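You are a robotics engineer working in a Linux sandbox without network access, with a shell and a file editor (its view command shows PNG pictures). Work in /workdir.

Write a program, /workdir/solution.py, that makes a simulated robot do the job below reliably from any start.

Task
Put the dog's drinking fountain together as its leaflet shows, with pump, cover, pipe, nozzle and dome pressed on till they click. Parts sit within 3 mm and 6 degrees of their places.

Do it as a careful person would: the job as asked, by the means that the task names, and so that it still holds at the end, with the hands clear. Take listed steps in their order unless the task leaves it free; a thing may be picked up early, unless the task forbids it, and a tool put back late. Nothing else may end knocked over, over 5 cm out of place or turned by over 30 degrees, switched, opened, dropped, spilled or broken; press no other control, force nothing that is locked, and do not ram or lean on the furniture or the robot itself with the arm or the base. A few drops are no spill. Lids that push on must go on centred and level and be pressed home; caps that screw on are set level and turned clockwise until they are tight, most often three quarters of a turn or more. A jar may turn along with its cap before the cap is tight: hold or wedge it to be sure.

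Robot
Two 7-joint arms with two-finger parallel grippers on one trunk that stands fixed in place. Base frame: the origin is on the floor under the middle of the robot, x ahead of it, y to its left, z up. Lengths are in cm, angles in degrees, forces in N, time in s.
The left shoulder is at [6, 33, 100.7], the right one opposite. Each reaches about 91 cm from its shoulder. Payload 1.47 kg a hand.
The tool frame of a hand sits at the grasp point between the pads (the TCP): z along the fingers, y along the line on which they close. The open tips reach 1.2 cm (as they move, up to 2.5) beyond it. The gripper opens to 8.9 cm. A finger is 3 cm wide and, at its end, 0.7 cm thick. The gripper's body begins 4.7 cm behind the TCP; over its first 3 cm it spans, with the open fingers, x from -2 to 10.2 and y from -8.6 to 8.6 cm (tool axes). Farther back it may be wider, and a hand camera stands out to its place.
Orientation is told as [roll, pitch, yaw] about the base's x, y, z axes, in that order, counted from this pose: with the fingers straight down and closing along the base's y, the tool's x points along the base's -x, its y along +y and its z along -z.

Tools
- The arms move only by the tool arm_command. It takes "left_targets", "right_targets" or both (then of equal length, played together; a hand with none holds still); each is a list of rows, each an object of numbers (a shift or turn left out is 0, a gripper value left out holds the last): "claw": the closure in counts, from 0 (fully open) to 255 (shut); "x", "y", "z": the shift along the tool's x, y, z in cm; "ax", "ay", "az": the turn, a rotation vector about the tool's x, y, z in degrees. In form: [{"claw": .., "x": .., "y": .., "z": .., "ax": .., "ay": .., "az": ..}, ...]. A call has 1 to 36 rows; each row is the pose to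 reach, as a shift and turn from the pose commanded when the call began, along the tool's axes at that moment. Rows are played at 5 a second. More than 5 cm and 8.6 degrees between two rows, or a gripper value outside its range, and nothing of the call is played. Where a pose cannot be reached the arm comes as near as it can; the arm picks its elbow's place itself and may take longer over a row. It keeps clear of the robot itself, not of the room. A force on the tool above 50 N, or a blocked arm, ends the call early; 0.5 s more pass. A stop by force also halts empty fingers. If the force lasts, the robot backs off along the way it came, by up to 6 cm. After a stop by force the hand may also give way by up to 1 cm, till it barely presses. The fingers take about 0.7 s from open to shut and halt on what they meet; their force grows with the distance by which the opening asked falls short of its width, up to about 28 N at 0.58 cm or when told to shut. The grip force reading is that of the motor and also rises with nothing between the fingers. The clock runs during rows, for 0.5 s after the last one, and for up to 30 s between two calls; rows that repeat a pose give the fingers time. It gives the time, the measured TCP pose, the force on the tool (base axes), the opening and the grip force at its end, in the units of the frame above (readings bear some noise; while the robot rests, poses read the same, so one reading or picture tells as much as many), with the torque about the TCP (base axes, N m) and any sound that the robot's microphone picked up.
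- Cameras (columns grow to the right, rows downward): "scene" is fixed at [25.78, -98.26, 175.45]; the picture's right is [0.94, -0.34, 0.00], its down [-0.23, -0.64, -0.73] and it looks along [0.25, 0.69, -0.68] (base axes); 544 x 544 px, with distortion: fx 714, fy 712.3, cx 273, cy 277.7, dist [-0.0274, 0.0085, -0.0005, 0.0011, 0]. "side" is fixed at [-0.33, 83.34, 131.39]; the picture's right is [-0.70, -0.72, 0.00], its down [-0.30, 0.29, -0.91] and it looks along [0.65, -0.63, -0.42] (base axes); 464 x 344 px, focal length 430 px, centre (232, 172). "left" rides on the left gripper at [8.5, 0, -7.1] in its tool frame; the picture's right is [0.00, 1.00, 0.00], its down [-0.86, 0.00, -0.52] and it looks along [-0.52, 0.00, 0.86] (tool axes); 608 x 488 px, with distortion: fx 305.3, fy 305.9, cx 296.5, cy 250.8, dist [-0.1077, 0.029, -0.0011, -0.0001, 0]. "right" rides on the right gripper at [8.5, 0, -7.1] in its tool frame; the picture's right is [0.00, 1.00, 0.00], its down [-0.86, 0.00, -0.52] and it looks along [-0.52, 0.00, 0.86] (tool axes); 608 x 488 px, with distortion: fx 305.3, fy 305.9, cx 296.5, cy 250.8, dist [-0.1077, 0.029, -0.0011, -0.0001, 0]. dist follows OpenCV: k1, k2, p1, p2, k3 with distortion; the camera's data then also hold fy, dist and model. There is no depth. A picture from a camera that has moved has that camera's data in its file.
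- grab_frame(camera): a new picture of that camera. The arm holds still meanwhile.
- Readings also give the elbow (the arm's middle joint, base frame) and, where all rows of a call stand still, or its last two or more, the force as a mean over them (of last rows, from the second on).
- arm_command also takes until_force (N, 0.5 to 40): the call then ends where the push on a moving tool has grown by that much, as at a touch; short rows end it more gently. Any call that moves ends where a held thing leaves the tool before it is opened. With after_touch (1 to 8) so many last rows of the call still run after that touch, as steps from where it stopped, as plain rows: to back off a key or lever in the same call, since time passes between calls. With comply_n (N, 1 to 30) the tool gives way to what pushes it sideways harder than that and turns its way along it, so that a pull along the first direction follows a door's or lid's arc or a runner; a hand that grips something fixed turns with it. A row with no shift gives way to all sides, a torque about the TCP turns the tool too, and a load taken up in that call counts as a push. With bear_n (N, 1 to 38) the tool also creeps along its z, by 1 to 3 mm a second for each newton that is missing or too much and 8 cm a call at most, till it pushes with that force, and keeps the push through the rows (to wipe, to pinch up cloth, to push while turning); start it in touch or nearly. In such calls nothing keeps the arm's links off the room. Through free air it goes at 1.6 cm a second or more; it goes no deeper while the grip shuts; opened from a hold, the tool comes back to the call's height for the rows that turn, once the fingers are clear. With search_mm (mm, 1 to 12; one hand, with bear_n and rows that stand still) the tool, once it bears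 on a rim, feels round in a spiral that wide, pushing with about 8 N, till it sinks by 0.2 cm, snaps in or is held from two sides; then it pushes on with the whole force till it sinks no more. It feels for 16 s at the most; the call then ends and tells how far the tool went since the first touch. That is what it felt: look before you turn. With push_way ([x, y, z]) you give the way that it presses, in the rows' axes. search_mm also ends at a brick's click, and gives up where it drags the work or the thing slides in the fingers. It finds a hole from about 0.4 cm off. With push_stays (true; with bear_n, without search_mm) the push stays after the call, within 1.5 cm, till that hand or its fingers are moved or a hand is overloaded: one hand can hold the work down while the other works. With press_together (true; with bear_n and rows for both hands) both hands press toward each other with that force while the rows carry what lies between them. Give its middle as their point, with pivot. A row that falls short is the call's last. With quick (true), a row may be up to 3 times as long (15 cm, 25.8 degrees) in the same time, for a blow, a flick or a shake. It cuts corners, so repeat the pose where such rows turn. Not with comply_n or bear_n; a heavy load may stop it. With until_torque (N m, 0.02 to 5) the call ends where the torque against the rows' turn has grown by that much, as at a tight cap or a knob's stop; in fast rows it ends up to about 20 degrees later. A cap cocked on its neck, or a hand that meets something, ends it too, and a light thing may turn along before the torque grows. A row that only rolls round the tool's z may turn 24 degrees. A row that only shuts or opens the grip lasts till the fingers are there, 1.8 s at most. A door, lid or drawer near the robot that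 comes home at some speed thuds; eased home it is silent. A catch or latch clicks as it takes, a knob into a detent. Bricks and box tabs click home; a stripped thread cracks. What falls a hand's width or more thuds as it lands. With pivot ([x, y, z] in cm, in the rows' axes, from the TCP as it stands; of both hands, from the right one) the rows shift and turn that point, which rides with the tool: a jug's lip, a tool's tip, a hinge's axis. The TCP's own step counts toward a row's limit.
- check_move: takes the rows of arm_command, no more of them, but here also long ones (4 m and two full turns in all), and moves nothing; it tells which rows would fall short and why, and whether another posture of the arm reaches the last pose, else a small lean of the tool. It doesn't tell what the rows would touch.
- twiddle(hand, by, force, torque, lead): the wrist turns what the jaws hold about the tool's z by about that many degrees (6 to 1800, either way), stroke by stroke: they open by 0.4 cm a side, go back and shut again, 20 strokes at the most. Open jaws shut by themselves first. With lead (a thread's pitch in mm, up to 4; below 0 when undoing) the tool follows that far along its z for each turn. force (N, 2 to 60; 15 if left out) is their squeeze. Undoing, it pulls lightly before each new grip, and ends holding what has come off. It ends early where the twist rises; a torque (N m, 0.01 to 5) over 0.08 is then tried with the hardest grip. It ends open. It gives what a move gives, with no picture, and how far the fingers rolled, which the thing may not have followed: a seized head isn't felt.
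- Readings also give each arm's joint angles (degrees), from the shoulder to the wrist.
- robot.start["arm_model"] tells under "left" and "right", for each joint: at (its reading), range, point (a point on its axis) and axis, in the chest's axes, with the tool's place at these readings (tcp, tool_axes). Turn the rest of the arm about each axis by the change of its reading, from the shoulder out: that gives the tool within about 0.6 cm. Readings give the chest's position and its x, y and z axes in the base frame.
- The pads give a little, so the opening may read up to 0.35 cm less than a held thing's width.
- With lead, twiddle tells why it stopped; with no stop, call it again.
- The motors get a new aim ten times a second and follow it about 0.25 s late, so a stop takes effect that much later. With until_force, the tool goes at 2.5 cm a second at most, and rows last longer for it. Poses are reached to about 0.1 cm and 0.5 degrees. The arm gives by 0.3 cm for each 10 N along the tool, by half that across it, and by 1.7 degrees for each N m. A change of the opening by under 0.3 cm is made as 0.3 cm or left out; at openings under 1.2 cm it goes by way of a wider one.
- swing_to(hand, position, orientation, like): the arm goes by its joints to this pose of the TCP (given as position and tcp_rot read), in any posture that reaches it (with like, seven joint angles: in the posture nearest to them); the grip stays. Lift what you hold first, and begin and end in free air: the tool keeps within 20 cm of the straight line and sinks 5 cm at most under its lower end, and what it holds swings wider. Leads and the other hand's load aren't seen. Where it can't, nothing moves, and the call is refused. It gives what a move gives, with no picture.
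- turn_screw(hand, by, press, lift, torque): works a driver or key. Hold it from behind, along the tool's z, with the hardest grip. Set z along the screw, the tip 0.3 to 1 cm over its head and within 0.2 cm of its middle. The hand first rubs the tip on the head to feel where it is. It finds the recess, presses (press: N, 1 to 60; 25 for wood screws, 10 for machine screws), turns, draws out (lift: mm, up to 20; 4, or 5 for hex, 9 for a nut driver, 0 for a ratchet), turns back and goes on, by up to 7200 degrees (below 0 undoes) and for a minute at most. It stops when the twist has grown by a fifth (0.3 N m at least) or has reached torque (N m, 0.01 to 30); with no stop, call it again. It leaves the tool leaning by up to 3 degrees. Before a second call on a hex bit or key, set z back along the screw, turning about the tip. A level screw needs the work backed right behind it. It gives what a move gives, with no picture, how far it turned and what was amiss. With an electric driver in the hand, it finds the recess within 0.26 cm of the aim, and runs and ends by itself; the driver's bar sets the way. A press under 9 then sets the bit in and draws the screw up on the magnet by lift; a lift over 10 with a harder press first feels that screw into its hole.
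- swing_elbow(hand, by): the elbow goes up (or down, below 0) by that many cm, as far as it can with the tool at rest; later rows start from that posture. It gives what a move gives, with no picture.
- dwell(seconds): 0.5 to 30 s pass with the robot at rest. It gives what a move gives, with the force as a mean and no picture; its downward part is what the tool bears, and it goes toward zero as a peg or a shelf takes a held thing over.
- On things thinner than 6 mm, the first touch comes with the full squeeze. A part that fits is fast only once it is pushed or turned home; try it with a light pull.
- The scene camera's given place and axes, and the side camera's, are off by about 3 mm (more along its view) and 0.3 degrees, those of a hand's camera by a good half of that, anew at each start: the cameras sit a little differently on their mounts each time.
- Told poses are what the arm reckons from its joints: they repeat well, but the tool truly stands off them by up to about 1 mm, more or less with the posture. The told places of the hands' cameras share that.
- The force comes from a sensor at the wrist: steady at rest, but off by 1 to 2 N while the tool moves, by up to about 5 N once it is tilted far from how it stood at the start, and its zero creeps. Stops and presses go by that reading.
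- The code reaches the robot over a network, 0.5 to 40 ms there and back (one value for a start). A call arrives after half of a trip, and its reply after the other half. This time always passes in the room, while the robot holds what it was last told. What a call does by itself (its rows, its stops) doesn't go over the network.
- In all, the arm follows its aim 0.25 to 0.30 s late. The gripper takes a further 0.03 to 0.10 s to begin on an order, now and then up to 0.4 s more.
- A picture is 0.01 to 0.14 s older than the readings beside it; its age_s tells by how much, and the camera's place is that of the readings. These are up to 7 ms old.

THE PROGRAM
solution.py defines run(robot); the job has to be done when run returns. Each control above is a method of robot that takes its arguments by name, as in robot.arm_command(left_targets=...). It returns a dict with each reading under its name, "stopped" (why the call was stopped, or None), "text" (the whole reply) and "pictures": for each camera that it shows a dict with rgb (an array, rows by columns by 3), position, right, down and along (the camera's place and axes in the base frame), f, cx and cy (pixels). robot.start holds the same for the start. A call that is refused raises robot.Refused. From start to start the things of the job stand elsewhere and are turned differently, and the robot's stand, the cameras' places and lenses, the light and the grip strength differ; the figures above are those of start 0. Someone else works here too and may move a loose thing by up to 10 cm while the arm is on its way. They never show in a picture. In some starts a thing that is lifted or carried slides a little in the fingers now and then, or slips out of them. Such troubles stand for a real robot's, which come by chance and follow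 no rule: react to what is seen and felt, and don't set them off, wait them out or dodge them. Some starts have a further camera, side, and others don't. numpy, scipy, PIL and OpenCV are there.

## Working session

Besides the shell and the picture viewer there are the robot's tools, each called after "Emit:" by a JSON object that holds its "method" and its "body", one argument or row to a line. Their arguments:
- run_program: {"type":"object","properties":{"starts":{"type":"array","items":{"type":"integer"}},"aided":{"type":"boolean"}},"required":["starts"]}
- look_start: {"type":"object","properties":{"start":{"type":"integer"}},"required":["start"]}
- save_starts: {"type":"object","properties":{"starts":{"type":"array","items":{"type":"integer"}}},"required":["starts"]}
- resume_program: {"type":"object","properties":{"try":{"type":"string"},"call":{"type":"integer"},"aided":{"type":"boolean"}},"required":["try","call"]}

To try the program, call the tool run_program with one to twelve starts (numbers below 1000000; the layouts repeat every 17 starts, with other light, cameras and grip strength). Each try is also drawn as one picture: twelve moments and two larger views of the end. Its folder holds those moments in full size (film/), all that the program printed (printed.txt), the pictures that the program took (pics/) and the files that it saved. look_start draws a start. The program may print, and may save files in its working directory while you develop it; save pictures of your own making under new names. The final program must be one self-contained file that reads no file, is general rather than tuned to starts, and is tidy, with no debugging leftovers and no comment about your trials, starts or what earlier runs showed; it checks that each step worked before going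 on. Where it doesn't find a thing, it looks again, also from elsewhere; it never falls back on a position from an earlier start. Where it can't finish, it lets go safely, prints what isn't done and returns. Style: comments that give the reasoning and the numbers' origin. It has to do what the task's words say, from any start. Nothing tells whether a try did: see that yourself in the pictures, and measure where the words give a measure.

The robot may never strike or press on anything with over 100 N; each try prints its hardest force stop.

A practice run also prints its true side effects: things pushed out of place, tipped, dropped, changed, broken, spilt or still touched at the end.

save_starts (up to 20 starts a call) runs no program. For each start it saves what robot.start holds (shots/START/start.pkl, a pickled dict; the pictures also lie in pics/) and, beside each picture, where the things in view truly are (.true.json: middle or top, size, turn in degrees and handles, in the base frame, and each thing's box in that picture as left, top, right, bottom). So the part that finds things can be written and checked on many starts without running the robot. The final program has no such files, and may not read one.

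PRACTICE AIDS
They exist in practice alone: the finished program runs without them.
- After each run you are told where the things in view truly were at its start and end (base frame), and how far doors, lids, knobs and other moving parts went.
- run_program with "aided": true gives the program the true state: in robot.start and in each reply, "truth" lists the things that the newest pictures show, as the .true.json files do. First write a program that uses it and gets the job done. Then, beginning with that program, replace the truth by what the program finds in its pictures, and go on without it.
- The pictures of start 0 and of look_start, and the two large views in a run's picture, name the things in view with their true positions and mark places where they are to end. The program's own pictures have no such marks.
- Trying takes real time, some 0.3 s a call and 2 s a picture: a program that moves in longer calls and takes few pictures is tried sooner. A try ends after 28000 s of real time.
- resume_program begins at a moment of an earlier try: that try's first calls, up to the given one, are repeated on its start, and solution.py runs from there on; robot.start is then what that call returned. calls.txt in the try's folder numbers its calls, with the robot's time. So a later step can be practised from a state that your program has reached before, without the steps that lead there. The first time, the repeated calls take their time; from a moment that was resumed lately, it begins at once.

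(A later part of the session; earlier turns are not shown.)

```bash
cd /workdir; cat src/0_head.py src/a_geometry.py src/b_parts.py
```

```text
"""Puts the dog's drinking fountain together as its leaflet shows."""
from contextlib import suppress
from dataclasses import dataclass
from functools import cache
from itertools import product

import cv2
import numpy as np
from scipy import ndimage
from scipy.spatial.transform import Rotation

# ---------------------------------------------------------------------------------------------
# Poses are 4 x 4 matrices in the base frame; lengths are in cm and angles in degrees.
# ---------------------------------------------------------------------------------------------

X, Y, Z = np.eye(3)


def shift(*by):
    pose = np.eye(4)
    pose[:3, 3] = by
    return pose


def turn(vector):
    """The rotation about `vector` by its length."""
    pose = np.eye(4)
    pose[:3, :3] = Rotation.from_rotvec(vector, degrees=True).as_matrix()
    return pose


def raised(pose, by):
    return shift(0, 0, by) @ pose


def place_of(poses):
    return poses[..., :3, 3]


def carry(poses, points):
    moved = points @ poses[..., :3, :3].swapaxes(-1, -2)
    return moved + (place_of(poses) if poses.ndim == 2 else place_of(poses)[..., None, :])


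def inverse(pose):
    return np.linalg.inv(pose)


def rotation_of(pose):
    return Rotation.from_matrix(pose[:3, :3]).as_rotvec(degrees=True)


def length(vectors):
    return np.linalg.norm(vectors, axis=-1)


def unit(vectors):
    return vectors / np.maximum(length(vectors), 1e-9)[..., None]


def apart(a, b):
    """The level distance between two places."""
    return length(np.asarray(a)[..., :2] - np.asarray(b)[..., :2])


def gap(a, b):
    """The distance and the angle between two poses."""
    return np.array([length(place_of(a) - place_of(b)), length(rotation_of(inverse(a) @ b))])


def nearest(poses, pose):
    return poses[np.abs(poses - pose).sum((1, 2)).argmin()]


def lattice(span, step, *axes):
    """Shifts of up to `span` along the given axes."""
    steps = np.arange(-round(span / step), round(span / step) + 1) * step
    return np.array(list(product(steps, repeat=len(axes)))) @ np.array(axes)


def bearing(vectors):
    return np.degrees(np.arctan2(vectors[..., 1], vectors[..., 0]))


def heading(angle):
    return np.array([np.cos(np.radians(angle)), np.sin(np.radians(angle)), 0.0])


def wrap(angle, period=360):
    return (angle + period / 2) % period - period / 2


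def angle_between(a, b):
    return np.degrees(np.arccos(np.clip(unit(a) @ unit(b), -1, 1)))


def tipping(a, b):
    """The smallest rotation that takes direction a to direction b."""
    return turn(unit(np.cross(a, b)) * angle_between(a, b))


def arc(radius, first, last, count):
    return [tuple(radius * heading(a)[:2]) for a in np.linspace(first, last, count)]


def rounded(width, depth, radius):
    """The outline of a rectangle about the origin, with rounded corners."""
    inner = np.array([width, depth]) / 2 - radius
    return [tuple(inner * np.sign(heading(a + 45)[:2]) + point)
            for a in range(0, 360, 90) for point in arc(radius, a, a + 90, 4)]


# ---------------------------------------------------------------------------------------------
# Solids. Each tells what lies inside it, which edges an eye sees on it, and points of its skin.
# ---------------------------------------------------------------------------------------------

class Outline:
    """A counter-clockwise polygon from which a solid is swept."""
    CELL = 0.02

    def __init__(self, corners):
        self.corners = np.array(corners, float)
        self.sides = np.roll(self.corners, -1, 0) - self.corners
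        self.normals = unit(self.sides)[:, ::-1] * [1, -1]
        before, after = unit(np.roll(self.sides, 1, 0)), unit(self.sides)
        self.bends = np.degrees(np.arctan2(before[:, 0] * after[:, 1] - before[:, 1] * after[:, 0],
                                           (before * after).sum(1)))
        self.origin = self.corners.min(0) - 5 * self.CELL
        cells = np.round((self.corners - self.origin) / self.CELL).astype(np.int32)
        filled = cv2.fillPoly(np.zeros(cells.max(0)[::-1] + 5, np.uint8), [cells], 1)
        # Shrunk a little, so that a line of sight may graze the solid.
        self.filled = cv2.erode(filled, np.ones((5, 5), np.uint8)) > 0

    def holds(self, a, b):
        rows, columns = self.filled.shape
        return self.filled[np.clip(((b - self.origin[1]) / self.CELL + 0.5).astype(int), 0, rows - 1),
                           np.clip(((a - self.origin[0]) / self.CELL + 0.5).astype(int), 0, columns - 1)]

    def walk(self, step):
        """Points along the outline, and the side that each lies on."""
        counts = np.ceil(length(self.sides) / step).astype(int)
        side = np.repeat(np.arange(len(counts)), counts)
        share = np.concatenate([(np.arange(n) + 0.5) / n for n in counts])
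        return self.corners[side] + share[:, None] * self.sides[side], side


class Solid:
    """Its ridges are rows of: point, direction, and the normals of the two faces that meet."""
    STEP = 0.3

    def edges(self, eye):
        """Points and directions of the edges that face the eye, and which are contours."""
        points, directions, first, second = self.ridges.transpose(1, 0, 2)
        facing = [((eye - points) * normals).sum(1) > 0 for normals in (first, second)]
        contour = facing[0] != facing[1]
        shown = contour | facing[0] & ((first * second).sum(1) < 0.82)
        return points[shown], directions[shown], contour[shown]


class Lathe(Solid):
    """An outline of (radius, height) corners swept round the z axis. A third number is a corner's chamfer."""

    def __init__(self, *corners):
        points = np.array([corner[:2] for corner in corners], float)
        self.outline = outline = Outline([
            points[k] + unit(points[(k + side) % len(points)] - points[k]) * sum(corner[2:])
            for k, corner in enumerate(corners) for side in (-1, 1)[:len(corner) - 1]])
        self.ridges = np.concatenate([
            np.stack([self.ring(corner, radius), self.ring(None, radius),
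                      self.ring(outline.normals[k - 1], radius), self.ring(outline.normals[k], radius)], 1)
            for k, corner in enumerate(outline.corners) for radius in corner[:1]
            if radius > 0 and outline.bends[k] > 0])
        points, side = outline.walk(self.STEP)
        self.skin, self.normals = (
            np.concatenate([self.ring(v, r) for v, r in zip(vectors, points[:, 0]) if r > 0])
            for vectors in (points, outline.normals[side]))
        steep = (outline.normals[side, 0] > 0.1) & (points[:, 0] > 0)
        self.walls = points[steep], unit(outline.sides)[side[steep]], outline.normals[side[steep]]

    def ring(self, vector, radius):
        """A (radial, upward) vector, or the tangent, at even steps round a circle."""
        count = max(24, int(2 * np.pi * radius / self.STEP))
        angles = np.arange(count) * 2 * np.pi / count
        return self.swept((1, 0), angles + np.pi / 2) if vector is None else self.swept(vector, angles)

    @staticmethod
    def swept(vector, angles):
        radial, upward = np.transpose(vector)
        return np.stack([radial * np.cos(angles), radial * np.sin(angles), upward + 0 * angles], 1)

    def holds(self, points):
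        return self.outline.holds(np.hypot(points[..., 0], points[..., 1]), points[..., 2])

    def edges(self, eye):
        """Adds the lines along which the sight grazes the round walls."""
        points, sides, normals = self.walls
        cosine = (points[:, 0] - normals[:, 1] / normals[:, 0] * (eye[2] - points[:, 1])) / (length(eye[:2]) + 1e-6)
        grazed = np.abs(cosine) < 1
        found = [super().edges(eye)]
        for sign in (-1, 1):
            angles = np.radians(bearing(eye)) + sign * np.arccos(cosine[grazed])
            found.append((self.swept(points[grazed], angles), self.swept(sides[grazed], angles), grazed[grazed]))
        return tuple(np.concatenate(column) for column in zip(*found))


class Prism(Solid):
    """An outline of (x, y) corners drawn up from one height to another."""

    def __init__(self, corners, bottom, top):
        self.outline = outline = Outline(corners)
        self.bottom, self.top = bottom, top
        points, side = outline.walk(self.STEP)
        normals, directions = (np.c_[v, np.zeros(len(v))] for v in (outline.normals, unit(outline.sides)))
        heights = np.arange(bottom + self.STEP / 2, top, self.STEP)
        grid = np.mgrid[tuple(slice(low + self.STEP / 2, high, self.STEP) for low, high in
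                              zip(outline.corners.min(0), outline.corners.max(0)))].reshape(2, -1).T
        ends = ((bottom, -Z), (top, Z))
        self.ridges = np.array(
            [[(*p, z), directions[k], normals[k], up] for z, up in ends for p, k in zip(points, side)]
            + [[(*outline.corners[k], z), Z, normals[k - 1], normals[k]]
               for k in np.flatnonzero(outline.bends > 0) for z in heights])
        self.skin, self.normals = np.array(
            [[(*p, z), up] for z, up in ends for p in grid[outline.holds(*grid.T)]]
            + [[(*p, z), normals[k]] for z in heights for p, k in zip(points, side)]).transpose(1, 0, 2)

    def holds(self, points):
        return (self.outline.holds(points[..., 0], points[..., 1])
                & (points[..., 2] > self.bottom + 0.04) & (points[..., 2] < self.top - 0.04))


def tube(inner, outer, bottom, top, *chamfer):
    return Lathe((inner, bottom), (outer, bottom, *chamfer), (outer, top, *chamfer), (inner, top))


class Body:
    """Solids that move as one. Its own frame has the origin under its foot and z up."""

    def __init__(self, *solids):
        self.solids = solids
        # Shuffled, so that the first few points stand for all.
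        skin = np.concatenate([np.c_[solid.skin, solid.normals] for solid in solids])
        self.skin, self.normals = np.hsplit(np.random.default_rng(0).permutation(skin), 2)
        self.corners = np.concatenate([s.ridges[:, 0] for s in solids])
        self.height = self.corners[:, 2].max()
        self.radius = length(self.corners[:, :2]).max()
        self.middle = (self.corners.min(0) + self.corners.max(0)) / 2
        self.reach = length(self.corners - self.middle).max()

    def edges(self, eye):
        return tuple(np.concatenate(column) for column in zip(*(s.edges(eye) for s in self.solids)))

    def hides(self, points, eye):
        """Which points the body hides from the eye: the sight lines are followed through it."""
        ways = unit(eye - points)
        abreast = ((self.middle - points) * ways).sum(1)
        passing = (length(points + abreast[:, None] * ways - self.middle) < self.reach) & (abreast > -self.reach)
        steps = np.maximum(abreast[passing, None] + np.arange(-self.reach, self.reach, 0.15), 0.1)
        samples = points[passing, None] + steps[..., None] * ways[passing, None]
        hidden = np.zeros(len(points), bool)
        for solid in self.solids:
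            hidden[passing] |= solid.holds(samples).any(1)
        return hidden


# ---------------------------------------------------------------------------------------------
# The fountain's parts. All sizes are those of the product, as measured on the parts themselves.
# ---------------------------------------------------------------------------------------------

@dataclass(frozen=True, eq=False)
class Kind:
    name: str
    colour: str
    body: Body
    seat: float = 0.0       # height of its foot over the basin's foot when it is in place
    entry: float = 0.0      # how far it travels along what guides it before it is home
    drop: float = 0.0       # how much of that it may slide by itself, where the hand has no room to follow
    clicks: bool = False
    give: float = 0.0       # how far it yields to a light touch of about 2 N
    squeeze: float = 0.8    # how far under its width the fingers are told to close; 0.6 gives their full force
    wall: tuple = ()        # the round wall that the fingers take: radius, bottom and top
    face: tuple = ()        # where the fingertips press it home: their opening, and the point between them
    repeat: int = 0         # it looks the same after this turn about its axis; 0 for round things
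    reversible: bool = False
    leans: tuple = ()       # the angles of its axis from the vertical when it rests on its side
    clarity: float = 1.0    # how well its edges show, against those of a plain ring
    holes: float = 0.0      # the share of it through which, or mirrored in which, the table can show


def bar(first, last, width, angle, bottom, top):
    """A thin upright wall along a radius."""
    along, across = heading(angle)[:2], heading(angle + 90)[:2] * width / 2
    return Prism([first * along - across, last * along - across, last * along + across, first * along + across],
                 bottom, top)


BASIN = Kind("basin", "blue", Body(
    Lathe((0, 0), (8.6, 0), (10.28, 6.13), (9.9, 6.25), (8.3, 0.6), (0, 0.6)),
    Lathe((1.75, 0.3), (2.6, 0.3), (2.6, 1.6, 0.15), (1.75, 1.6, 0.15))))
STAND_TOP = 0.8
STAND = Kind("peg stand", "pale", Body(
    Prism(rounded(19, 7, 1.0), 0, STAND_TOP), Lathe((0, 0.4), (0.5, 0.4), (0.5, 3.8), (0, 3.8))), repeat=180)
PUMP = Kind("pump", "black", Body(
    Lathe((0, 0), (1.7, 0, 0.1), (1.7, 2.55), (1.4, 2.55), (1.4, 3.2, 0.12), (0.73, 3.2, 0.12), (0.73, 1.5), (0, 1.5))),
    seat=0.6, entry=1.0, clicks=True, wall=(1.7, 0, 2.5), face=(1.4, 3.2 * Z), leans=(90,))
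IMPELLER = Kind("impeller", "pale", Body(
    Lathe((0, 0), (0.68, 0, 0.1), (0.68, 1.6), (1.1, 1.6), (1.1, 1.85), (0, 1.85)),
    *(bar(-1.1, 1.1, 0.18, angle, 1.75, 2.5) for angle in (0, 60, 120))),
    seat=2.2, entry=1.6, drop=0.6, wall=(1.1, 1.2, 2.5), face=(0, 2.5 * Z), repeat=60, leans=(77, 90), clarity=0.5)
COVER = Kind("pump cover", "green", Body(
    Lathe((1.45, 0), (1.7, 0), (1.7, 2.0, 0.13), (0.58, 2.0), (0.58, 3.2, 0.12), (0.39, 3.2), (0.39, 1.7), (1.45, 1.7))),
    seat=3.2, entry=0.6, clicks=True, wall=(1.7, 0, 2.0), face=(0, 3.2 * Z), leans=(90, 132), clarity=0.85)
FOAM = Kind("foam sleeve", "yellow", Body(tube(1.75, 2.6, 0, 3.4, 0.2)),
            seat=1.6, entry=3.6, drop=3.6, give=0.5, wall=(2.6, 0, 3.4), face=(3.9, 3.4 * Z), reversible=True,
            leans=(90,))
PIPE = Kind("riser pipe", "pale", Body(tube(0.62, 0.9, 0, 8.6, 0.1)),
            seat=5.2, entry=1.2, clicks=True, wall=(0.9, 0, 8.6), face=(0.7, 8.6 * Z), reversible=True, leans=(90,),
            clarity=0.85)
TOWER = Kind("slotted tower", "pale", Body(tube(2.7, 3.0, 0, 8.0)),
             seat=0.6, entry=4.4, drop=0.7, wall=(3.0, 0, 8.0), face=(5.0, 8.0 * Z), reversible=True, leans=(90,))
HOLDER = Kind("filter holder", "teal", Body(
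    Lathe((0.95, 0.8), (2.3, 0.8), (2.3, 0), (2.6, 0), (2.6, 0.8), (5.76, 0.8, 0.15), (5.76, 3.0), (5.48, 3.0),
          (5.48, 1.1), (1.33, 1.1), (1.33, 3.0, 0.1), (0.95, 3.0)),
    bar(1.15, 5.65, 0.3, 0, 0.95, 2.8), bar(1.15, 5.65, 0.3, 180, 0.95, 2.8)),
    seat=7.8, entry=5.2, wall=(1.33, 1.1, 3.0), face=(3.6, 1.1 * Z), repeat=180)
# A filter is held on its slanting arc, where the full force would squeeze it out of the fingers.
FILTER = Kind("charcoal filter", "black", Body(
    Prism(arc(5.36, 3, 177, 25) + arc(1.57, 169.7, 10.3, 9), 0, 1.63)),
    seat=8.9, entry=1.9, drop=1.55, squeeze=0.4, face=(0, 3.2 * Y + 1.7 * Z), repeat=360, reversible=True, clarity=0.85)
PLATE = Kind("steel plate", "pale", Body(
    Lathe((0.95, 0.8), (5.9, 0.8), (5.9, 0), (6.2, 0), (6.2, 1.1, 0.15), (1.5, 1.1), (1.5, 2.4, 0.1), (0.95, 2.4))),
    seat=10.0, entry=3.0, wall=(1.5, 1.1, 2.4), face=(4.0, 1.1 * Z), holes=0.45)
NOZZLE = Kind("nozzle", "orange", Body(
    Lathe((0.93, 0, 0.12), (1.3, 0), (1.3, 2.2, 0.13), (0.6, 2.2), (0.6, 3.2, 0.12), (0, 3.2), (0, 1.2), (0.93, 1.2))),
    seat=12.6, entry=1.2, clicks=True, wall=(1.3, 0, 2.2), face=(0, 3.2 * Z), leans=(90, 125), clarity=0.75)
DOME = Kind("dome", "pale", Body(
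    Lathe((0.63, 0), (2.4, 0), (2.4, 1.0), (2.25, 1.4), (1.8, 1.75), (1.0, 2.0), (0, 2.1), (0, 1.1), (0.63, 1.1))),
    seat=14.8, entry=1.0, clicks=True, wall=(2.4, 0, 1.0), face=(0, 2.1 * Z))

# The leaflet's steps 2 to 12; step 1 is the basin, which already stands on the table.
ORDER = (PUMP, IMPELLER, COVER, FOAM, PIPE, TOWER, HOLDER, FILTER, FILTER, PLATE, NOZZLE, DOME)


def width_of(kind):
    """What the fingers close on. A filter is taken from its straight face to its arc, 1.6 cm beside its middle."""
    return 2 * kind.wall[0] if kind.wall else 4.8


@dataclass(eq=False)
class Thing:
    kind: Kind
    pose: np.ndarray
    score: float = 0.0
    perched: bool = False   # it has stuck above its seat, at a height that was felt

    @property
    def middle(self):
        return carry(self.pose, self.kind.body.middle)

    @property
    def axis(self):
        return self.pose[:3, 2]


# ---------------------------------------------------------------------------------------------
# The hand, in its tool frame; outlines as measured on the gripper.
# ---------------------------------------------------------------------------------------------

SHOULDER = np.array([6, 33, 100.7])     # the left one
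WIDEST = 8.88
PAD_WIDTH, PAD_LENGTH, PAD_CORNER = 3.1, 4.0, 0.5
PAD = Body(Prism(np.array(rounded(PAD_WIDTH, PAD_LENGTH, PAD_CORNER)) - [0, PAD_LENGTH / 2], 0.2, 0.72),
           Prism(np.array(rounded(2.9, 3.75, 0.35)) - [0, PAD_LENGTH / 2], 0.02, 0.2))
LINKS = Body(Prism([(0.7, -0.9), (0.7, -4.2), (1.35, -4.2), (1.35, -0.9)], -0.95, 0.95),
             Prism([(0.2, -4.0), (0.0, -5.5), (0.2, -7.2), (1.7, -7.2), (1.7, -4.0)], -1.5, 1.5),
             Prism([(1.6, -4.2), (1.6, -7.2), (3.2, -8.8), (4.2, -7.9), (4.2, -6.7)], -0.8, 0.8))
PALM = Body(Prism([(-1.9, -4.7), (-2.0, -7.7), (-3.8, -14), (-3.8, -17), (3.8, -17), (3.8, -14), (2.4, -4.7)], -3.8, 3.8),
            Prism([(-1.7, -4.7), (-1.9, -12), (2.4, -12), (2.1, -4.7)], -5.3, 5.3),
            Prism([(-5.8, -8.1), (-5.8, -12.5), (-3, -12.5), (-3, -8.1)], -1.9, 1.9))
CAMERA = Body(Prism([(9.3, -6.6), (7.4, -7.8), (3.6, -12), (3.6, -13), (9.2, -10.3), (11.2, -8.9)], -1.5, 1.5))
FLANGE = Body(tube(0, 4.5, -28, -17))
CAMERA_PLACE = np.array([8.5, 0, -7.1])


def tip_of(opening):
    """How far the fingertips reach beyond the TCP: the fingers swing on links."""
    return float(np.interp(opening, [0, 0.8, 1.9, 3.7, 5.4, 7.2, 8.9], [2.44, 2.47, 2.5, 2.43, 2.18, 1.79, 1.2]))


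def hand_bodies(opening):
    """The hand's bodies with their poses: first the two pads, last the camera."""
    fingers = [turn(Z * angle) @ shift(0, -opening / 2, tip_of(opening)) @ turn(X * 90) for angle in (0, 180)]
    return ([(PAD, pose) for pose in fingers] + [(LINKS, pose @ turn(Y * -90)) for pose in fingers]
            + [(PALM, turn(X * 90)), (CAMERA, turn(X * 90))])
```

```bash
cd /workdir; cat src/c_vision.py
```

```text
# ---------------------------------------------------------------------------------------------
# Pictures, and the fitting of a known shape to their edges.
# ---------------------------------------------------------------------------------------------

class Picture:
    """A hand camera's picture. `mount` corrects the camera's told place, in the tool frame."""

    def __init__(self, data, tool, opening, mount):
        self.tool, self.opening = tool, opening
        self.rgb = data["rgb"].astype(np.float32)
        self.eye = np.array(data["position"]) + tool[:3, :3] @ mount
        self.axes = np.array([data["right"], data["down"], data["along"]])
        self.focal = np.array([data["f"], data.get("fy", data["f"])])
        self.centre = np.array([data["cx"], data["cy"]])
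        self.distortion = np.array(data.get("dist", np.zeros(5)), float)
        self.size = np.array(self.rgb.shape[1::-1])
        self.hand, self.open_view = [], np.ones(self.size[::-1], np.float32)
        for body, pose in hand_bodies(opening)[:-1]:
            self.add_to_hand(body, tool @ pose)
        # The camera squeezes bright tones; undone, a paint keeps its colour in light and in shade.
        smooth = cv2.GaussianBlur(self.rgb, (0, 0), 0.8)
        self.linear = smooth / (1 - smooth / 400) + 10
        # The square root evens out the edges of black and of white parts.
        self.tones = cv2.GaussianBlur(np.sqrt(self.rgb + 4), (0, 0), 0.6)
        self.fields, self.colours = {}, {}
        self.spare = np.ones_like(self.open_view)   # 0 where a known thing accounts for the picture

    def add_to_hand(self, body, pose):
        self.hand.append((body, pose))
        self.open_view *= 1 - cv2.dilate(self.silhouette(body, pose), np.ones((11, 11), np.uint8))

    def project(self, points):
        seen = (points - self.eye) @ self.axes.T
        # Points far outside the view are kept outside it, where the lens model would fold them back.
        x, y = np.moveaxis(np.clip(seen[..., :2] / np.maximum(seen[..., 2:], 0.1), -1.6, 1.6), -1, 0)
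        k1, k2, p1, p2, k3 = self.distortion
        r = x * x + y * y
        gain = 1 + r * (k1 + r * (k2 + r * k3))
        return np.stack([x * gain + 2 * p1 * x * y + p2 * (r + 2 * x * x),
                         y * gain + 2 * p2 * x * y + p1 * (r + 2 * y * y)], -1) * self.focal + self.centre

    def at_height(self, pixels, height):
        """Where the sight lines of pixels come down to a height."""
        lens = np.array([[self.focal[0], 0, self.centre[0]], [0, self.focal[1], self.centre[1]], [0, 0, 1]])
        flat = cv2.undistortPoints(np.array(pixels, float).reshape(-1, 1, 2), lens, self.distortion)[:, 0]
        ways = np.c_[flat, np.ones(len(flat))] @ self.axes
        return self.eye + ways * (height - self.eye[2]) / np.minimum(ways[:, 2:], -0.05)

    @staticmethod
    def sample(image, pixels):
        """The image between its pixels, and 0 outside it. OpenCV wants the places as a picture too."""
        count = pixels.size // 2
        grid = np.zeros((count // 256 + 1, 256, 2), np.float32)
        grid.reshape(-1, 2)[:count] = pixels.reshape(-1, 2)
        values = cv2.remap(image, grid, None, cv2.INTER_LINEAR).reshape((-1,) + image.shape[2:])
        return values[:count].reshape(pixels.shape[:-1] + image.shape[2:])

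    def shows(self, points, others=()):
        """Which points lie in the frame and are hidden neither by the hand nor by other bodies."""
        pixels = self.project(points)
        shown = ((pixels > 3) & (pixels < self.size - 4)).all(1)
        near_hand = self.sample(self.open_view, pixels) < 0.5
        for bodies, doubtful in ((self.hand, near_hand), (others, True)):
            for body, pose in bodies:
                chosen, back = shown & doubtful, inverse(pose)
                shown[chosen] = ~body.hides(carry(back, points[chosen]), carry(back, self.eye))
        return shown

    def sort_colours(self, table_colour):
        """Marks each pixel's paint. Taken against the table's colour, light and camera drop out."""
        red, green, blue = np.moveaxis(np.log(self.linear / table_colour), 2, 0)
        light, red, blue = (red + green + blue) / 3, red - green, blue - green
        # The table is a warm beige, so white, grey and black things all come out bluish.
        grey = (red > -0.3) & (red < 0.02) & (blue > 0.085) & (blue < 0.48)
        self.colours = {name: mask * self.open_view for name, mask in {
            "table": (red > -0.07) & (red < 0.13) & (blue > -0.22) & (blue < 0.085) & (light > -1.6),
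            "pale": grey & (light > -1.0) | (self.rgb > 240).all(2),
            "black": grey & (light < -0.8) | (light < -2.0),
            "blue": (red < -0.22) & (blue > 0.4),
            "teal": (red < -0.5) & (blue > 0.05) & (blue < 0.47),
            "green": (red < -0.3) & (blue < -0.15),
            "yellow": (red > -0.1) & (red < 0.3) & (blue < -0.3),
            "orange": (red > 0.27) & (blue < -0.05)}.items()}

    def silhouette(self, body, pose):
        """The pixels that a body covers, with its hollows filled."""
        mask = np.zeros(self.size[::-1], np.uint8)
        for solid in body.solids:
            points = carry(pose, solid.ridges[:, 0])
            ahead = points[(points - self.eye) @ self.axes[2] > 2]
            if len(ahead):
                cv2.fillConvexPoly(mask, cv2.convexHull(self.project(ahead).round().astype(np.int32)), 1)
        return mask

    def edge_field(self, blur):
        """Edge strength (0 to 1) times the doubled edge direction, so that mere texture averages out."""
        if blur not in self.fields:
            du, dv = (cv2.Sobel(self.tones, -1, *order) / 8 for order in ((1, 0), (0, 1)))
            doubled = np.dstack([(du * du - dv * dv).sum(2), (2 * du * dv).sum(2)])
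            strength = np.sqrt(length(doubled))
            # 0.35 a pixel is about three times the grain.
            doubled *= (1 / (strength * (strength + 0.35) + 1e-6))[..., None]
            self.fields[blur] = cv2.GaussianBlur(doubled, (0, 0), blur)
        return self.fields[blur]


class Sight:
    """The edges of a body at a pose that one picture can show."""

    def __init__(self, picture, body, pose, others=()):
        self.picture = picture
        points, directions, contour = body.edges(carry(inverse(pose), picture.eye))
        in_sight = ~body.hides(points, carry(inverse(pose), picture.eye))
        shown = in_sight.copy()
        shown[in_sight] = picture.shows(carry(pose, points[in_sight]), others)
        self.share = shown.sum() / max(in_sight.sum(), 1)
        self.points, self.directions = points[shown], directions[shown]
        # A crease between two lit faces of one colour may show faintly or not at all.
        self.weights = np.where(contour[shown], 1.0, 0.5)

    def placed(self, pose):
        """The points, and for each the step in space that is one pixel across its edge."""
        points = carry(pose, self.points)
        ways = points - self.picture.eye
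        across = unit(np.cross(self.directions @ pose[:3, :3].T, ways))
        pixels = self.picture.project(points)
        normals = (self.picture.project(points + 0.01 * across) - pixels) / 0.01
        return points, across / length(normals)[:, None], pixels, unit(normals)

    def match(self, pose, shifts, blur):
        """For each shift of the body, how well the picture's spare edges run along its edges."""
        if len(self.points) == 0:
            return np.zeros(len(shifts))
        points, _, _, normals = self.placed(pose)
        u, v = normals.T
        pixels = self.picture.project(points + shifts[:, None])
        found = self.picture.sample(self.picture.edge_field(blur) * self.picture.spare[..., None], pixels)
        return (found * np.stack([u * u - v * v, 2 * u * v], 1)).sum(2) @ self.weights / self.weights.sum()

    def misses(self, pose, span):
        """For each point: how many pixels across lies the picture's edge, and how clear is it."""
        points, steps, pixels, normals = self.placed(pose)
        offsets = np.arange(-span - 1, span + 1.1, 0.5)
        tones = self.picture.sample(self.picture.tones, pixels[:, None] + offsets[:, None] * normals[:, None])
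        slopes, offsets = length(tones[:, 2:] - tones[:, :-2]), offsets[1:-1]
        peaks = (slopes[:, 1:-1] >= slopes[:, :-2]) & (slopes[:, 1:-1] > slopes[:, 2:])
        best = 1 + np.argmax(peaks * np.sqrt(slopes[:, 1:-1]) * np.exp(-(offsets[1:-1] / span) ** 2), 1)
        rows = np.arange(len(best))
        before, peak, after = (slopes[rows, best + k] for k in (-1, 0, 1))
        misses = offsets[best] + np.clip(0.25 * (after - before) / np.maximum(2 * peak - before - after, 1e-6), -1, 1)
        return points, steps, misses, self.weights * peaks[rows, best - 1] * peak ** 2 / (peak ** 2 + 0.5 ** 2)


def align(bodies, pictures, shifts, others=(), blur=1.5):
    """The one among many shifts that lays the bodies' edges best on those of the pictures."""
    sights = [(Sight(picture, *bodies[k], [*bodies[:k], *bodies[k + 1:], *others]), bodies[k][1])
              for picture in pictures for k in range(len(bodies))]
    scores = sum(sight.match(pose, shifts, blur) * len(sight.points) for sight, pose in sights)
    return shift(*shifts[np.argmax(scores - 1e-6 * length(shifts))])


def refine(bodies, pictures, freedom, others=(), spans=(5, 3, 2), axes=np.eye(3)):
    """The common motion that lays the bodies' edges on those of the pictures (Gauss-Newton).

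    `freedom` is how far they are expected to be off: three shifts and three turns about `axes`.
    """
    motion, moved = np.eye(4), np.zeros(6)
    stiffness = 1 / np.maximum(freedom, 1e-3) ** 2
    for span in spans:
        placed = [(body, motion @ pose) for body, pose in bodies]
        sights = [(Sight(picture, *placed[k], [*placed[:k], *placed[k + 1:], *others]), bodies[k][1])
                  for picture in pictures for k in range(len(bodies))]
        for _ in range(4):
            middle = carry(motion @ bodies[0][1], bodies[0][0].middle)
            normal, pull = np.diag(stiffness), -stiffness * moved
            for sight, pose in sights:
                if len(sight.points) < 8:
                    continue
                points, steps, misses, weights = sight.misses(motion @ pose, span)
                rates = steps / (steps * steps).sum(1, keepdims=True)
                rates = np.c_[rates @ axes, np.radians(np.cross(points - middle, rates)) @ axes]
                # Neighbouring points err alike: a sight counts as 100 measurements at most, of 1 pixel each.
                weights *= min(1, 100 / len(points)) / (1 + (2 * misses / span) ** 2) ** 2
                normal += rates.T * weights @ rates
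                pull += rates.T * weights @ misses
            step = np.linalg.solve(normal, pull)
            moved += step
            motion = shift(*(middle + axes @ step[:3])) @ turn(axes @ step[3:]) @ shift(*-middle) @ motion
    return motion


def table_colour(pictures, level):
    """The commonest colour of the level in front of the robot, as one camera renders it."""
    points = np.mgrid[45:85:0.7, -60:60:0.7, level:level + 1].reshape(3, -1).T
    samples = np.log(np.concatenate([p.sample(p.linear, p.project(points[p.shows(points)])) for p in pictures]))
    hues = samples - samples[:, 1:2]
    alike = np.ones(len(hues), bool)
    for _ in range(4):
        alike = length(hues - np.median(hues[alike], 0)) < 0.07
    return np.exp(np.median(hues[alike], 0) + np.median(samples[alike, 1]))


def mount_error(picture):
    """How far the camera sits from its told place, from where its picture shows the open pads."""
    pads, picture.hand = picture.hand[:2], picture.hand[2:]
    rough = align(pads, [picture], lattice(0.6, 0.08, X, Y, Z))
    fine = refine([(body, rough @ pose) for body, pose in pads], [picture], [0.3] * 3 + [0] * 3, spans=(3, 2))
    picture.hand = pads + picture.hand
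    return -place_of(fine @ rough) @ picture.tool[:3, :3]
```

```bash
cd /workdir; cat src/d_scene.py
```

```text
# ---------------------------------------------------------------------------------------------
# What is known of the table and the things on it.
# ---------------------------------------------------------------------------------------------

CELL = 0.25
GRID = np.moveaxis(np.mgrid[25:120:CELL, -90:90:CELL], 0, -1)   # the map: all that the arms reach
# A true match scores 0.5 to 0.9 from nearby and a chance match up to 0.4. So a new thing has to do well,
# while one that is expected only has to do fairly.
SURE, FAIR = 0.45, 0.3


def cells(points):
    index = np.round((points[..., :2] - GRID[0, 0]) / CELL).astype(int)
    return tuple(np.moveaxis(np.clip(index, 0, np.array(GRID.shape[:2]) - 1), -1, 0))


def cover(points):
    """The map cells within the outline of some points."""
    corners = cv2.convexHull(np.stack(cells(points)[::-1], 1).astype(np.int32))
    return cv2.fillConvexPoly(np.zeros(GRID.shape[:2], np.uint8), corners, 1) > 0


def room_in(mask):
    """For each map cell of a mask, the distance to the mask's border."""
    return cv2.distanceTransform(mask.astype(np.uint8), cv2.DIST_L2, cv2.DIST_MASK_PRECISE) * CELL


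def wide_part(mask, radius):
    """What a disc of that radius can sweep within a mask."""
    return room_in(room_in(mask) < radius) < radius


def widened(heights, margin):
    return cv2.dilate(heights, cv2.getStructuringElement(cv2.MORPH_ELLIPSE, (2 * round(margin / CELL) + 1,) * 2))


def resting(kind, lean):
    """The pose of a kind that rests at height 0 with its middle over the origin and its axis leaning to +x."""
    pose = turn(Y * lean) @ shift(*-kind.body.middle)
    return raised(pose, -carry(pose, kind.body.corners)[:, 2].min())


def lean_of(thing):
    return angle_between(thing.axis, Z)


def is_lying(thing):
    return 25 < lean_of(thing) < 155


def facing_skin(picture, body, pose):
    """Some points on the side of a body that is turned to the camera."""
    eye, skin, normals = carry(inverse(pose), picture.eye), body.skin[:300], body.normals[:300]
    return carry(pose, skin[(unit(eye - skin) * normals).sum(1) > 0.35])


def rate(thing, pictures, others=()):
    """How well the pictures bear a thing out (0 to about 0.8), and the most of it that one could show."""
    scores, shares = [], []
    for picture in pictures:
        sight = Sight(picture, thing.kind.body, thing.pose, others)
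        skin = facing_skin(picture, thing.kind.body, thing.pose)
        pixels = picture.project(skin[picture.shows(skin, others)])
        seen = picture.sample(picture.open_view, pixels).sum()
        painted = picture.sample(picture.colours[thing.kind.colour], pixels).sum() / seen if seen > 3 else 1.0
        # Bores and shade hide up to 40 % of a part's paint.
        scores.append(sight.match(thing.pose, np.zeros((1, 3)), 0.6)[0] * min(1, painted / 0.6) / thing.kind.clarity)
        shares.append(sight.share)
    return np.average(scores, weights=np.square(shares) + 1e-6), max(shares)


def hold_in(picture, load):
    """The part in the fingers as a picture shows it, with its pose in the tool frame."""
    body, tool = load.kind.body, picture.tool
    if load.kind is FOAM:
        tool = tool @ np.diag([1, min(1, (picture.opening + 0.1) / width_of(FOAM)), 1, 1])     # squeezed oval
    pose = tool @ load.pose
    # Where it shows as expected, its distance is known better from how it was taken than from its size,
    # and so is the lean of a small part: 1 degree moves its edges by less than a pixel.
    kept, free = (Thing(load.kind, refine([(body, pose)], [picture], [0.1, 0.1, 0, lean, lean, lean],
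                                          axes=picture.axes.T) @ pose) for lean in (1.0 * (body.reach > 4), 2.0))
    kept.score = rate(kept, [picture])[0]
    trials = [kept]
    if kept.score < FAIR or length(kept.middle - carry(pose, body.middle)) > 0.15 or gap(free.pose, pose)[1] > 4:
        # It has slid between the pads, or swung about them.
        tip = tool @ shift(0, 0, 1.7)
        for angle in range(-24, 25, 8):
            slid = tip @ turn(Y * angle) @ inverse(tip) @ pose
            slid = align([(body, slid)], [picture], lattice(1.0, 0.08, tool[:3, 0], tool[:3, 2])) @ slid
            slid = refine([(body, slid)], [picture], [0.2, 0.05, 0.2, 1, 5, 1], axes=tool[:3, :3]) @ slid
            trials.append(Thing(load.kind, slid, rate(Thing(load.kind, slid), [picture])[0] - 0.05))
    if load.kind is FILTER:
        # Its arc can creep out from under the pad, which turns it in its own plane.
        turns = []
        for angle in range(-12, 13, 4):
            crept = pose @ turn(Z * angle)
            crept = align([(body, crept)], [picture], lattice(0.8, 0.08, *pose[:3, :2].T)) @ crept
            crept = refine([(body, crept)], [picture], [0.3, 0.3, 0.2, 2, 2, 5], spans=(8, 5, 3, 2)) @ crept
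            turns.append(Thing(FILTER, crept, rate(Thing(FILTER, crept), [picture])[0]))
        crept = max(turns, key=lambda thing: thing.score)
        trials += [crept] * int(gap(crept.pose, kept.pose)[1] > 2)
    best = max(trials, key=lambda thing: thing.score)
    return Thing(load.kind, inverse(tool) @ best.pose, best.score)


def guesses(kind, lean, picture, area, floors, patience):
    """Tries a kind in every turn at every place where the picture shows its colour."""
    body = kind.body
    period = kind.repeat if lean % 180 == 0 else 180 if kind.reversible else 360
    # The turns are so close that no point of it is more than 0.35 cm from where it is in one of them.
    count = max(1, int(np.ceil(np.radians(period) * body.reach / 0.7)))
    poses = [turn(Z * period * k / count) @ resting(kind, lean) for k in range(count)]
    pixel = (picture.eye[2] - floors.min()) / picture.focal[0]
    painted = picture.colours[kind.colour] * picture.spare
    solid = np.maximum(painted, 0.8 * (picture.open_view - picture.colours["table"]) * picture.spare)

    stride = 2 if body.radius > 5 else 1
    places = GRID[::stride, ::stride][area[::stride, ::stride]]
    places = np.c_[places, floors[cells(places)]]
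    nearby = cv2.blur(painted, (int(2 * body.radius / pixel) + 1,) * 2)
    places = places[picture.sample(nearby, picture.project(places + carry(poses[0], body.middle))) > 0.15]

    # First by outline, which is cheap: filled inside and clear around. Within a tile a thing looks the same.
    tiles = np.unique(np.floor((places - floors.min() * Z) / (6 * stride)), axis=0, return_inverse=True)[1].ravel()
    trials = []
    for tile in np.unique(tiles):
        centre = places[tiles == tile].mean(0)
        shifts = places[tiles == tile] - centre
        moves = picture.project(centre + carry(poses[0], body.middle) + shifts)
        moves = (moves - moves.mean(0))[:, None]
        for pose in poses:
            pose = shift(*centre) @ pose
            inside = picture.project(facing_skin(picture, body, pose))
            rim = cv2.convexHull(picture.project(carry(pose, body.corners[::3])).astype(np.float32))[:, 0]
            rim = rim + unit(rim - rim.mean(0)) * 0.7 / pixel
            filled = picture.sample(solid, inside[:30] + moves).mean(1)
            fit = np.where(filled > 0.65, filled - 0.3 * picture.sample(solid, rim[::2] + moves).mean(1), 0)
            if fit.max() > 0:
                trials.append((fit.max(), pose, shifts[fit > fit.max() - 0.15]))

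    # Then by edges. An outline says less of a small thing, so more of its trials go on.
    for _, pose, shifts in sorted(trials, key=lambda trial: -trial[0])[:int(patience * (4 + 500 / body.reach ** 2))]:
        sight = Sight(picture, body, pose)
        scores = sight.match(pose, shifts, max(0.6, round(0.3 * stride / pixel) / 2)) * min(1, 1.5 * sight.share)
        yield Thing(kind, shift(*shifts[scores.argmax()]) @ pose, scores.max())


class Scene:
    def __init__(self, level):
        self.level = level                              # the table's height
        self.loose = []                                 # things that lie about
        self.stack = []                                 # the basin and what has been fitted, in order
        self.leads = {}                                 # for a missing kind, the places worth a closer look
        self.doubted = []                               # what was thought to be there, and did not bear that out
        self.bare = np.zeros(GRID.shape[:2], bool)      # where the table's top has been seen, or a part on it

    def of_kind(self, kind):
        return [thing for thing in self.loose if thing.kind is kind]

    def bodies(self, without=()):
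        return [(thing.kind.body, thing.pose) for thing in self.stack + self.loose if thing not in without]

    def map_table(self, pictures):
        points = np.dstack([GRID, np.full(self.bare.shape, self.level)])
        for picture in pictures:
            plain = picture.colours["table"] * (length(picture.edge_field(1.0)) < 0.45)
            self.bare |= wide_part(picture.sample(plain, picture.project(points)) > 0.9, 1.5)

    def top(self):
        """The table's extent. Floor and paper can have its colour, but an edge parts them from it."""
        pieces, _ = ndimage.label(wide_part(self.bare, 1.5))
        return cover(GRID[pieces == pieces[cells(self.stack[0].middle)] if self.stack else pieces > 0])

    def foreign(self, radius=2.0):
        """Where something wide stands that is no known part (the leaflet, a plant), or nothing was seen.

        A patch that the table's top surrounds is shade or a part, unless it is wider than those are.
        """
        unknown = wide_part(np.maximum.accumulate(self.top(), 0) & ~self.bare, radius)
        pieces, _ = ndimage.label(unknown)
        return unknown & np.isin(pieces, pieces[-1]) | wide_part(unknown, 6)

    def heights(self, things, with_foreign=False):
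        """The height of what stands on each map cell, widened by a cell; 0 where nothing does."""
        heights = np.zeros(self.bare.shape, np.float32)
        if with_foreign and self.stack:
            # The leaflet leans back by 26 degrees and is 28 cm high; 15 degrees are counted on.
            foreign = self.foreign()
            heights[:] = foreign * (self.level + np.minimum(4 + np.cumsum(foreign, 0) * CELL * 3.7, 28))
        for thing in things:
            points = carry(thing.pose, np.r_[thing.kind.body.skin, thing.kind.body.corners])
            np.maximum.at(heights, cells(points), points[:, 2])
        return widened(heights, CELL)

    def floors(self, without=None):
        """The height of what a part could rest on."""
        return np.maximum(self.heights([t for t in self.stack + self.of_kind(STAND) if t is not without]), self.level)

    def account(self, pictures):
        """Marks what the known things explain, so that nothing else is seen into it."""
        for picture in pictures:
            claimed = np.zeros(picture.spare.shape, np.uint8)
            for thing in self.stack + self.loose:
                mask = picture.silhouette(thing.kind.body, thing.pose)
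                if not (thing.kind is STAND or thing in self.stack and thing.kind.body.radius > 5):
                    claimed |= mask
                elif mask.any():
                    # Other things may rest on these, so only their edges are theirs.
                    points = Sight(picture, thing.kind.body, thing.pose).points
                    for pixel in picture.project(carry(thing.pose, points[length(points[:, :2]) > 1])):
                        cv2.circle(claimed, pixel.round().astype(int), 2, 1, -1)
            picture.spare = 1 - cv2.dilate(claimed, np.ones((3, 3))).astype(np.float32)

    def settle(self, thing, pictures, height=0.4):
        """Fits a roughly placed thing to the pictures and gives its score; None if they can't show it."""
        others = self.bodies(without=[thing] + self.of_kind(STAND))
        lean = 8 if (is_lying(thing) or thing.perched) and height else 0
        freedom = [1, 1, height, lean, lean, 20 if is_lying(thing) or thing.kind.repeat else 0]
        thing.pose = refine([(thing.kind.body, thing.pose)], pictures, freedom, others, (4, 2.5, 2)) @ thing.pose
        thing.score, share = rate(thing, pictures, others)
        return thing.score if share > 0.5 else None

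    def rested(self, thing):
        """A thing's pose when it is let down on what lies under it: a picture tells its height and lean poorly."""
        pose = thing.pose
        if thing.perched:
            return pose
        for lean in thing.kind.leans:
            if abs(lean - lean_of(thing)) < 6.5:
                level = turn(np.cross(Z, heading(bearing(thing.axis))) * (lean - lean_of(thing)))
                pose = shift(*thing.middle) @ level @ shift(*-thing.middle) @ thing.pose
        points = carry(pose, thing.kind.body.corners)
        foot = points[:, 2].min()
        under = self.floors(without=thing)[cells(points[points[:, 2] < foot + 0.3])]
        under = under[np.abs(under - foot) < 1.5]
        return raised(pose, np.median(under) - foot if len(under) else 0)

    def bareness(self, thing, picture):
        """The share of a thing in whose stead the picture shows the table. A few stray points don't count."""
        skin = facing_skin(picture, thing.kind.body, thing.pose)
        pixels = picture.project(skin[picture.shows(skin, self.bodies(without=[thing] + self.of_kind(STAND)))])
        return (picture.sample(picture.colours["table"], pixels).sum() - 4) / max(len(pixels), 1)

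    def shows_gap(self, thing, picture):
        """Blur and rough placing account for an eighth of a thing at the most."""
        return self.bareness(thing, picture) > 0.2 + thing.kind.holes

    def confirm(self, thing, picture):
        """Fits a known thing to a new picture. False if that shows that the thing isn't there."""
        kind, first, trials = thing.kind, thing.pose, []
        poses = [first]
        if is_lying(thing):
            # From afar the two ends of a small thing look alike, and so do its ways of resting.
            spot = shift(*thing.middle[:2], carry(first, kind.body.corners)[:, 2].min())
            poses += [spot @ turn(Z * (bearing(thing.axis) + half)) @ resting(kind, lean)
                      for half in (0, 180)[:2 - kind.reversible] for lean in (65, *kind.leans)]
            poses += [spot @ turn(Z * angle) @ resting(kind, 0) for angle in range(0, kind.repeat or 1, 20)]
        for thing.pose in poses:
            pose = self.rested(thing)
            others = self.bodies(without=[thing] + self.of_kind(STAND))
            thing.pose = align([(kind.body, pose)], [picture], lattice(1.0, 0.12, X, Y), others) @ pose
            if is_lying(thing) or thing.perched:
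                self.settle(thing, [picture], height=0.2)
            thing.pose = self.rested(thing)
            trials.append((self.settle(thing, [picture], height=0), thing.pose, max(0, self.bareness(thing, picture))))
        score, pose, _ = max(trials, key=lambda trial: (trial[0] or 0) - trial[2])
        thing.score, thing.pose = score or 0, pose if score and score > FAIR else first
        return score > FAIR if score is not None else not self.shows_gap(thing, picture)

    def sift(self, picture, target=None):
        """Gives up the loose things that a picture shows to have left, and seeks them in it. Gives those things."""
        gone = [thing for thing in self.loose
                if (thing is target or self.shows_gap(thing, picture)) and not self.confirm(thing, picture)]
        for thing in gone:
            self.doubt(thing)
        for thing in gone:
            self.search(thing.kind, [picture])
        return gone

    def locate_stack(self, pictures):
        """Fits the fountain to the pictures as one body. False if they don't show it."""
        basin = self.stack[0]
        for span, step, blur in ((1.0, 0.12, 1.5), (12, 0.3, 3.0)):
            motion = align([(BASIN.body, basin.pose)], pictures, lattice(span, step, X, Y), self.bodies([basin]), blur)
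            motion = refine([(BASIN.body, motion @ basin.pose)], pictures, [0.5, 0.5, 0, 0, 0, 0],
                            [(thing.kind.body, motion @ thing.pose) for thing in self.stack[1:]]) @ motion
            basin.score, share = rate(Thing(BASIN, motion @ basin.pose), pictures,
                                      [(thing.kind.body, motion @ thing.pose) for thing in self.stack[1:]])
            if basin.score > FAIR:
                break
        else:
            return False
        # The next part goes on the last ones, so they have the last word. The holder may have turned.
        guides = [thing for thing in self.stack if thing.kind is PIPE or thing in self.stack[-2:]]
        guides = guides[len(guides) > 1 and guides[0] is basin:]
        motion = refine([(thing.kind.body, motion @ thing.pose) for thing in guides], pictures,
                        [0.1, 0.1, 0, 0, 0, 5 * any(thing.kind is HOLDER for thing in guides)],
                        [(thing.kind.body, motion @ thing.pose) for thing in self.stack if thing not in guides]) @ motion
        for thing in self.stack:
            thing.pose = motion @ thing.pose
        return True

    def clashes(self, thing):
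        """Whether a thing would take up the room of a known one."""
        for other in self.stack + self.loose:
            if other.kind is BASIN:
                if apart(thing.middle, other.middle) < 2.5:
                    return True
            elif STAND not in (thing.kind, other.kind) and length(thing.middle - other.middle) < 2:
                return True
        return False

    def lose(self, thing):
        (self.loose if thing in self.loose else self.stack).remove(thing)
        self.leads[thing.kind] = [thing.middle]

    def doubt(self, thing):
        self.lose(thing)
        self.doubted.append(thing)

    def bar_for(self, thing):
        """The score that a find needs: more where the like of it has let the hand down before."""
        return SURE + 0.15 * any(old.kind is thing.kind and apart(old.middle, thing.middle) < 2 for old in self.doubted)

    def search(self, kind, pictures, thorough=True):
        """Looks for one more thing of a kind: in the posture in which it usually rests, and if thorough in all."""
        leans = [*kind.leans, 0] if kind is NOZZLE else [0, *kind.leans]
        leans += [180] * (not kind.reversible and kind not in (BASIN, STAND))
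        # Nothing comes to rest on a peg or a rim.
        floors = widened(-widened(-self.floors(), 1.0), 1.0 + kind.body.reach / 4)
        area = (room_in(self.top()) > 0.5) & (room_in(~self.foreign(kind.body.radius + 2)) > 1)
        area &= apart(np.abs(GRID), SHOULDER) < 88
        self.account(pictures)
        found, doubtful = [], []
        for lean in leans if thorough else leans[:1]:
            trials = [(guess, picture) for picture in pictures
                      for guess in guesses(kind, lean, picture, area, floors, 6 if thorough else 1)
                      if not self.clashes(guess)]
            trials.sort(key=lambda trial: -trial[0].score)
            for stand in self.of_kind(STAND) if kind is PIPE and lean == 0 else ():
                trials.insert(0, (Thing(PIPE, raised(stand.pose, STAND_TOP)),
                                  min(pictures, key=lambda picture: apart(picture.eye, stand.middle))))
            for guess, picture in trials[:8]:
                if self.settle(guess, [picture]):
                    doubtful.append((guess.score * (1.5 if lean == leans[0] else 1), guess.middle))
                    if (self.settle(guess, pictures) or 0) > self.bar_for(guess):
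                        # A chance match in mid air is lost when the thing is let down.
                        guess.pose = self.rested(guess)
                        if (self.settle(guess, pictures, height=0) or 0) > self.bar_for(guess) - 0.07:
                            found.append(guess)
            if any(thing.score > SURE + 0.1 for thing in found):
                break
        for picture in pictures:
            picture.spare = np.ones_like(picture.spare)
        if not found:
            leads = self.leads.setdefault(kind, [])
            for score, place in sorted(doubtful, key=lambda entry: -entry[0]):
                if score > FAIR and len(leads) < 4 and all(apart(place, lead) > 8 for lead in leads):
                    leads.append(place)
            return None
        best = max(found, key=lambda thing: thing.score)
        (self.stack if kind is BASIN else self.loose).append(best)
        self.bare |= room_in(~cover(carry(best.pose, kind.body.corners))) < 1
        return best
```

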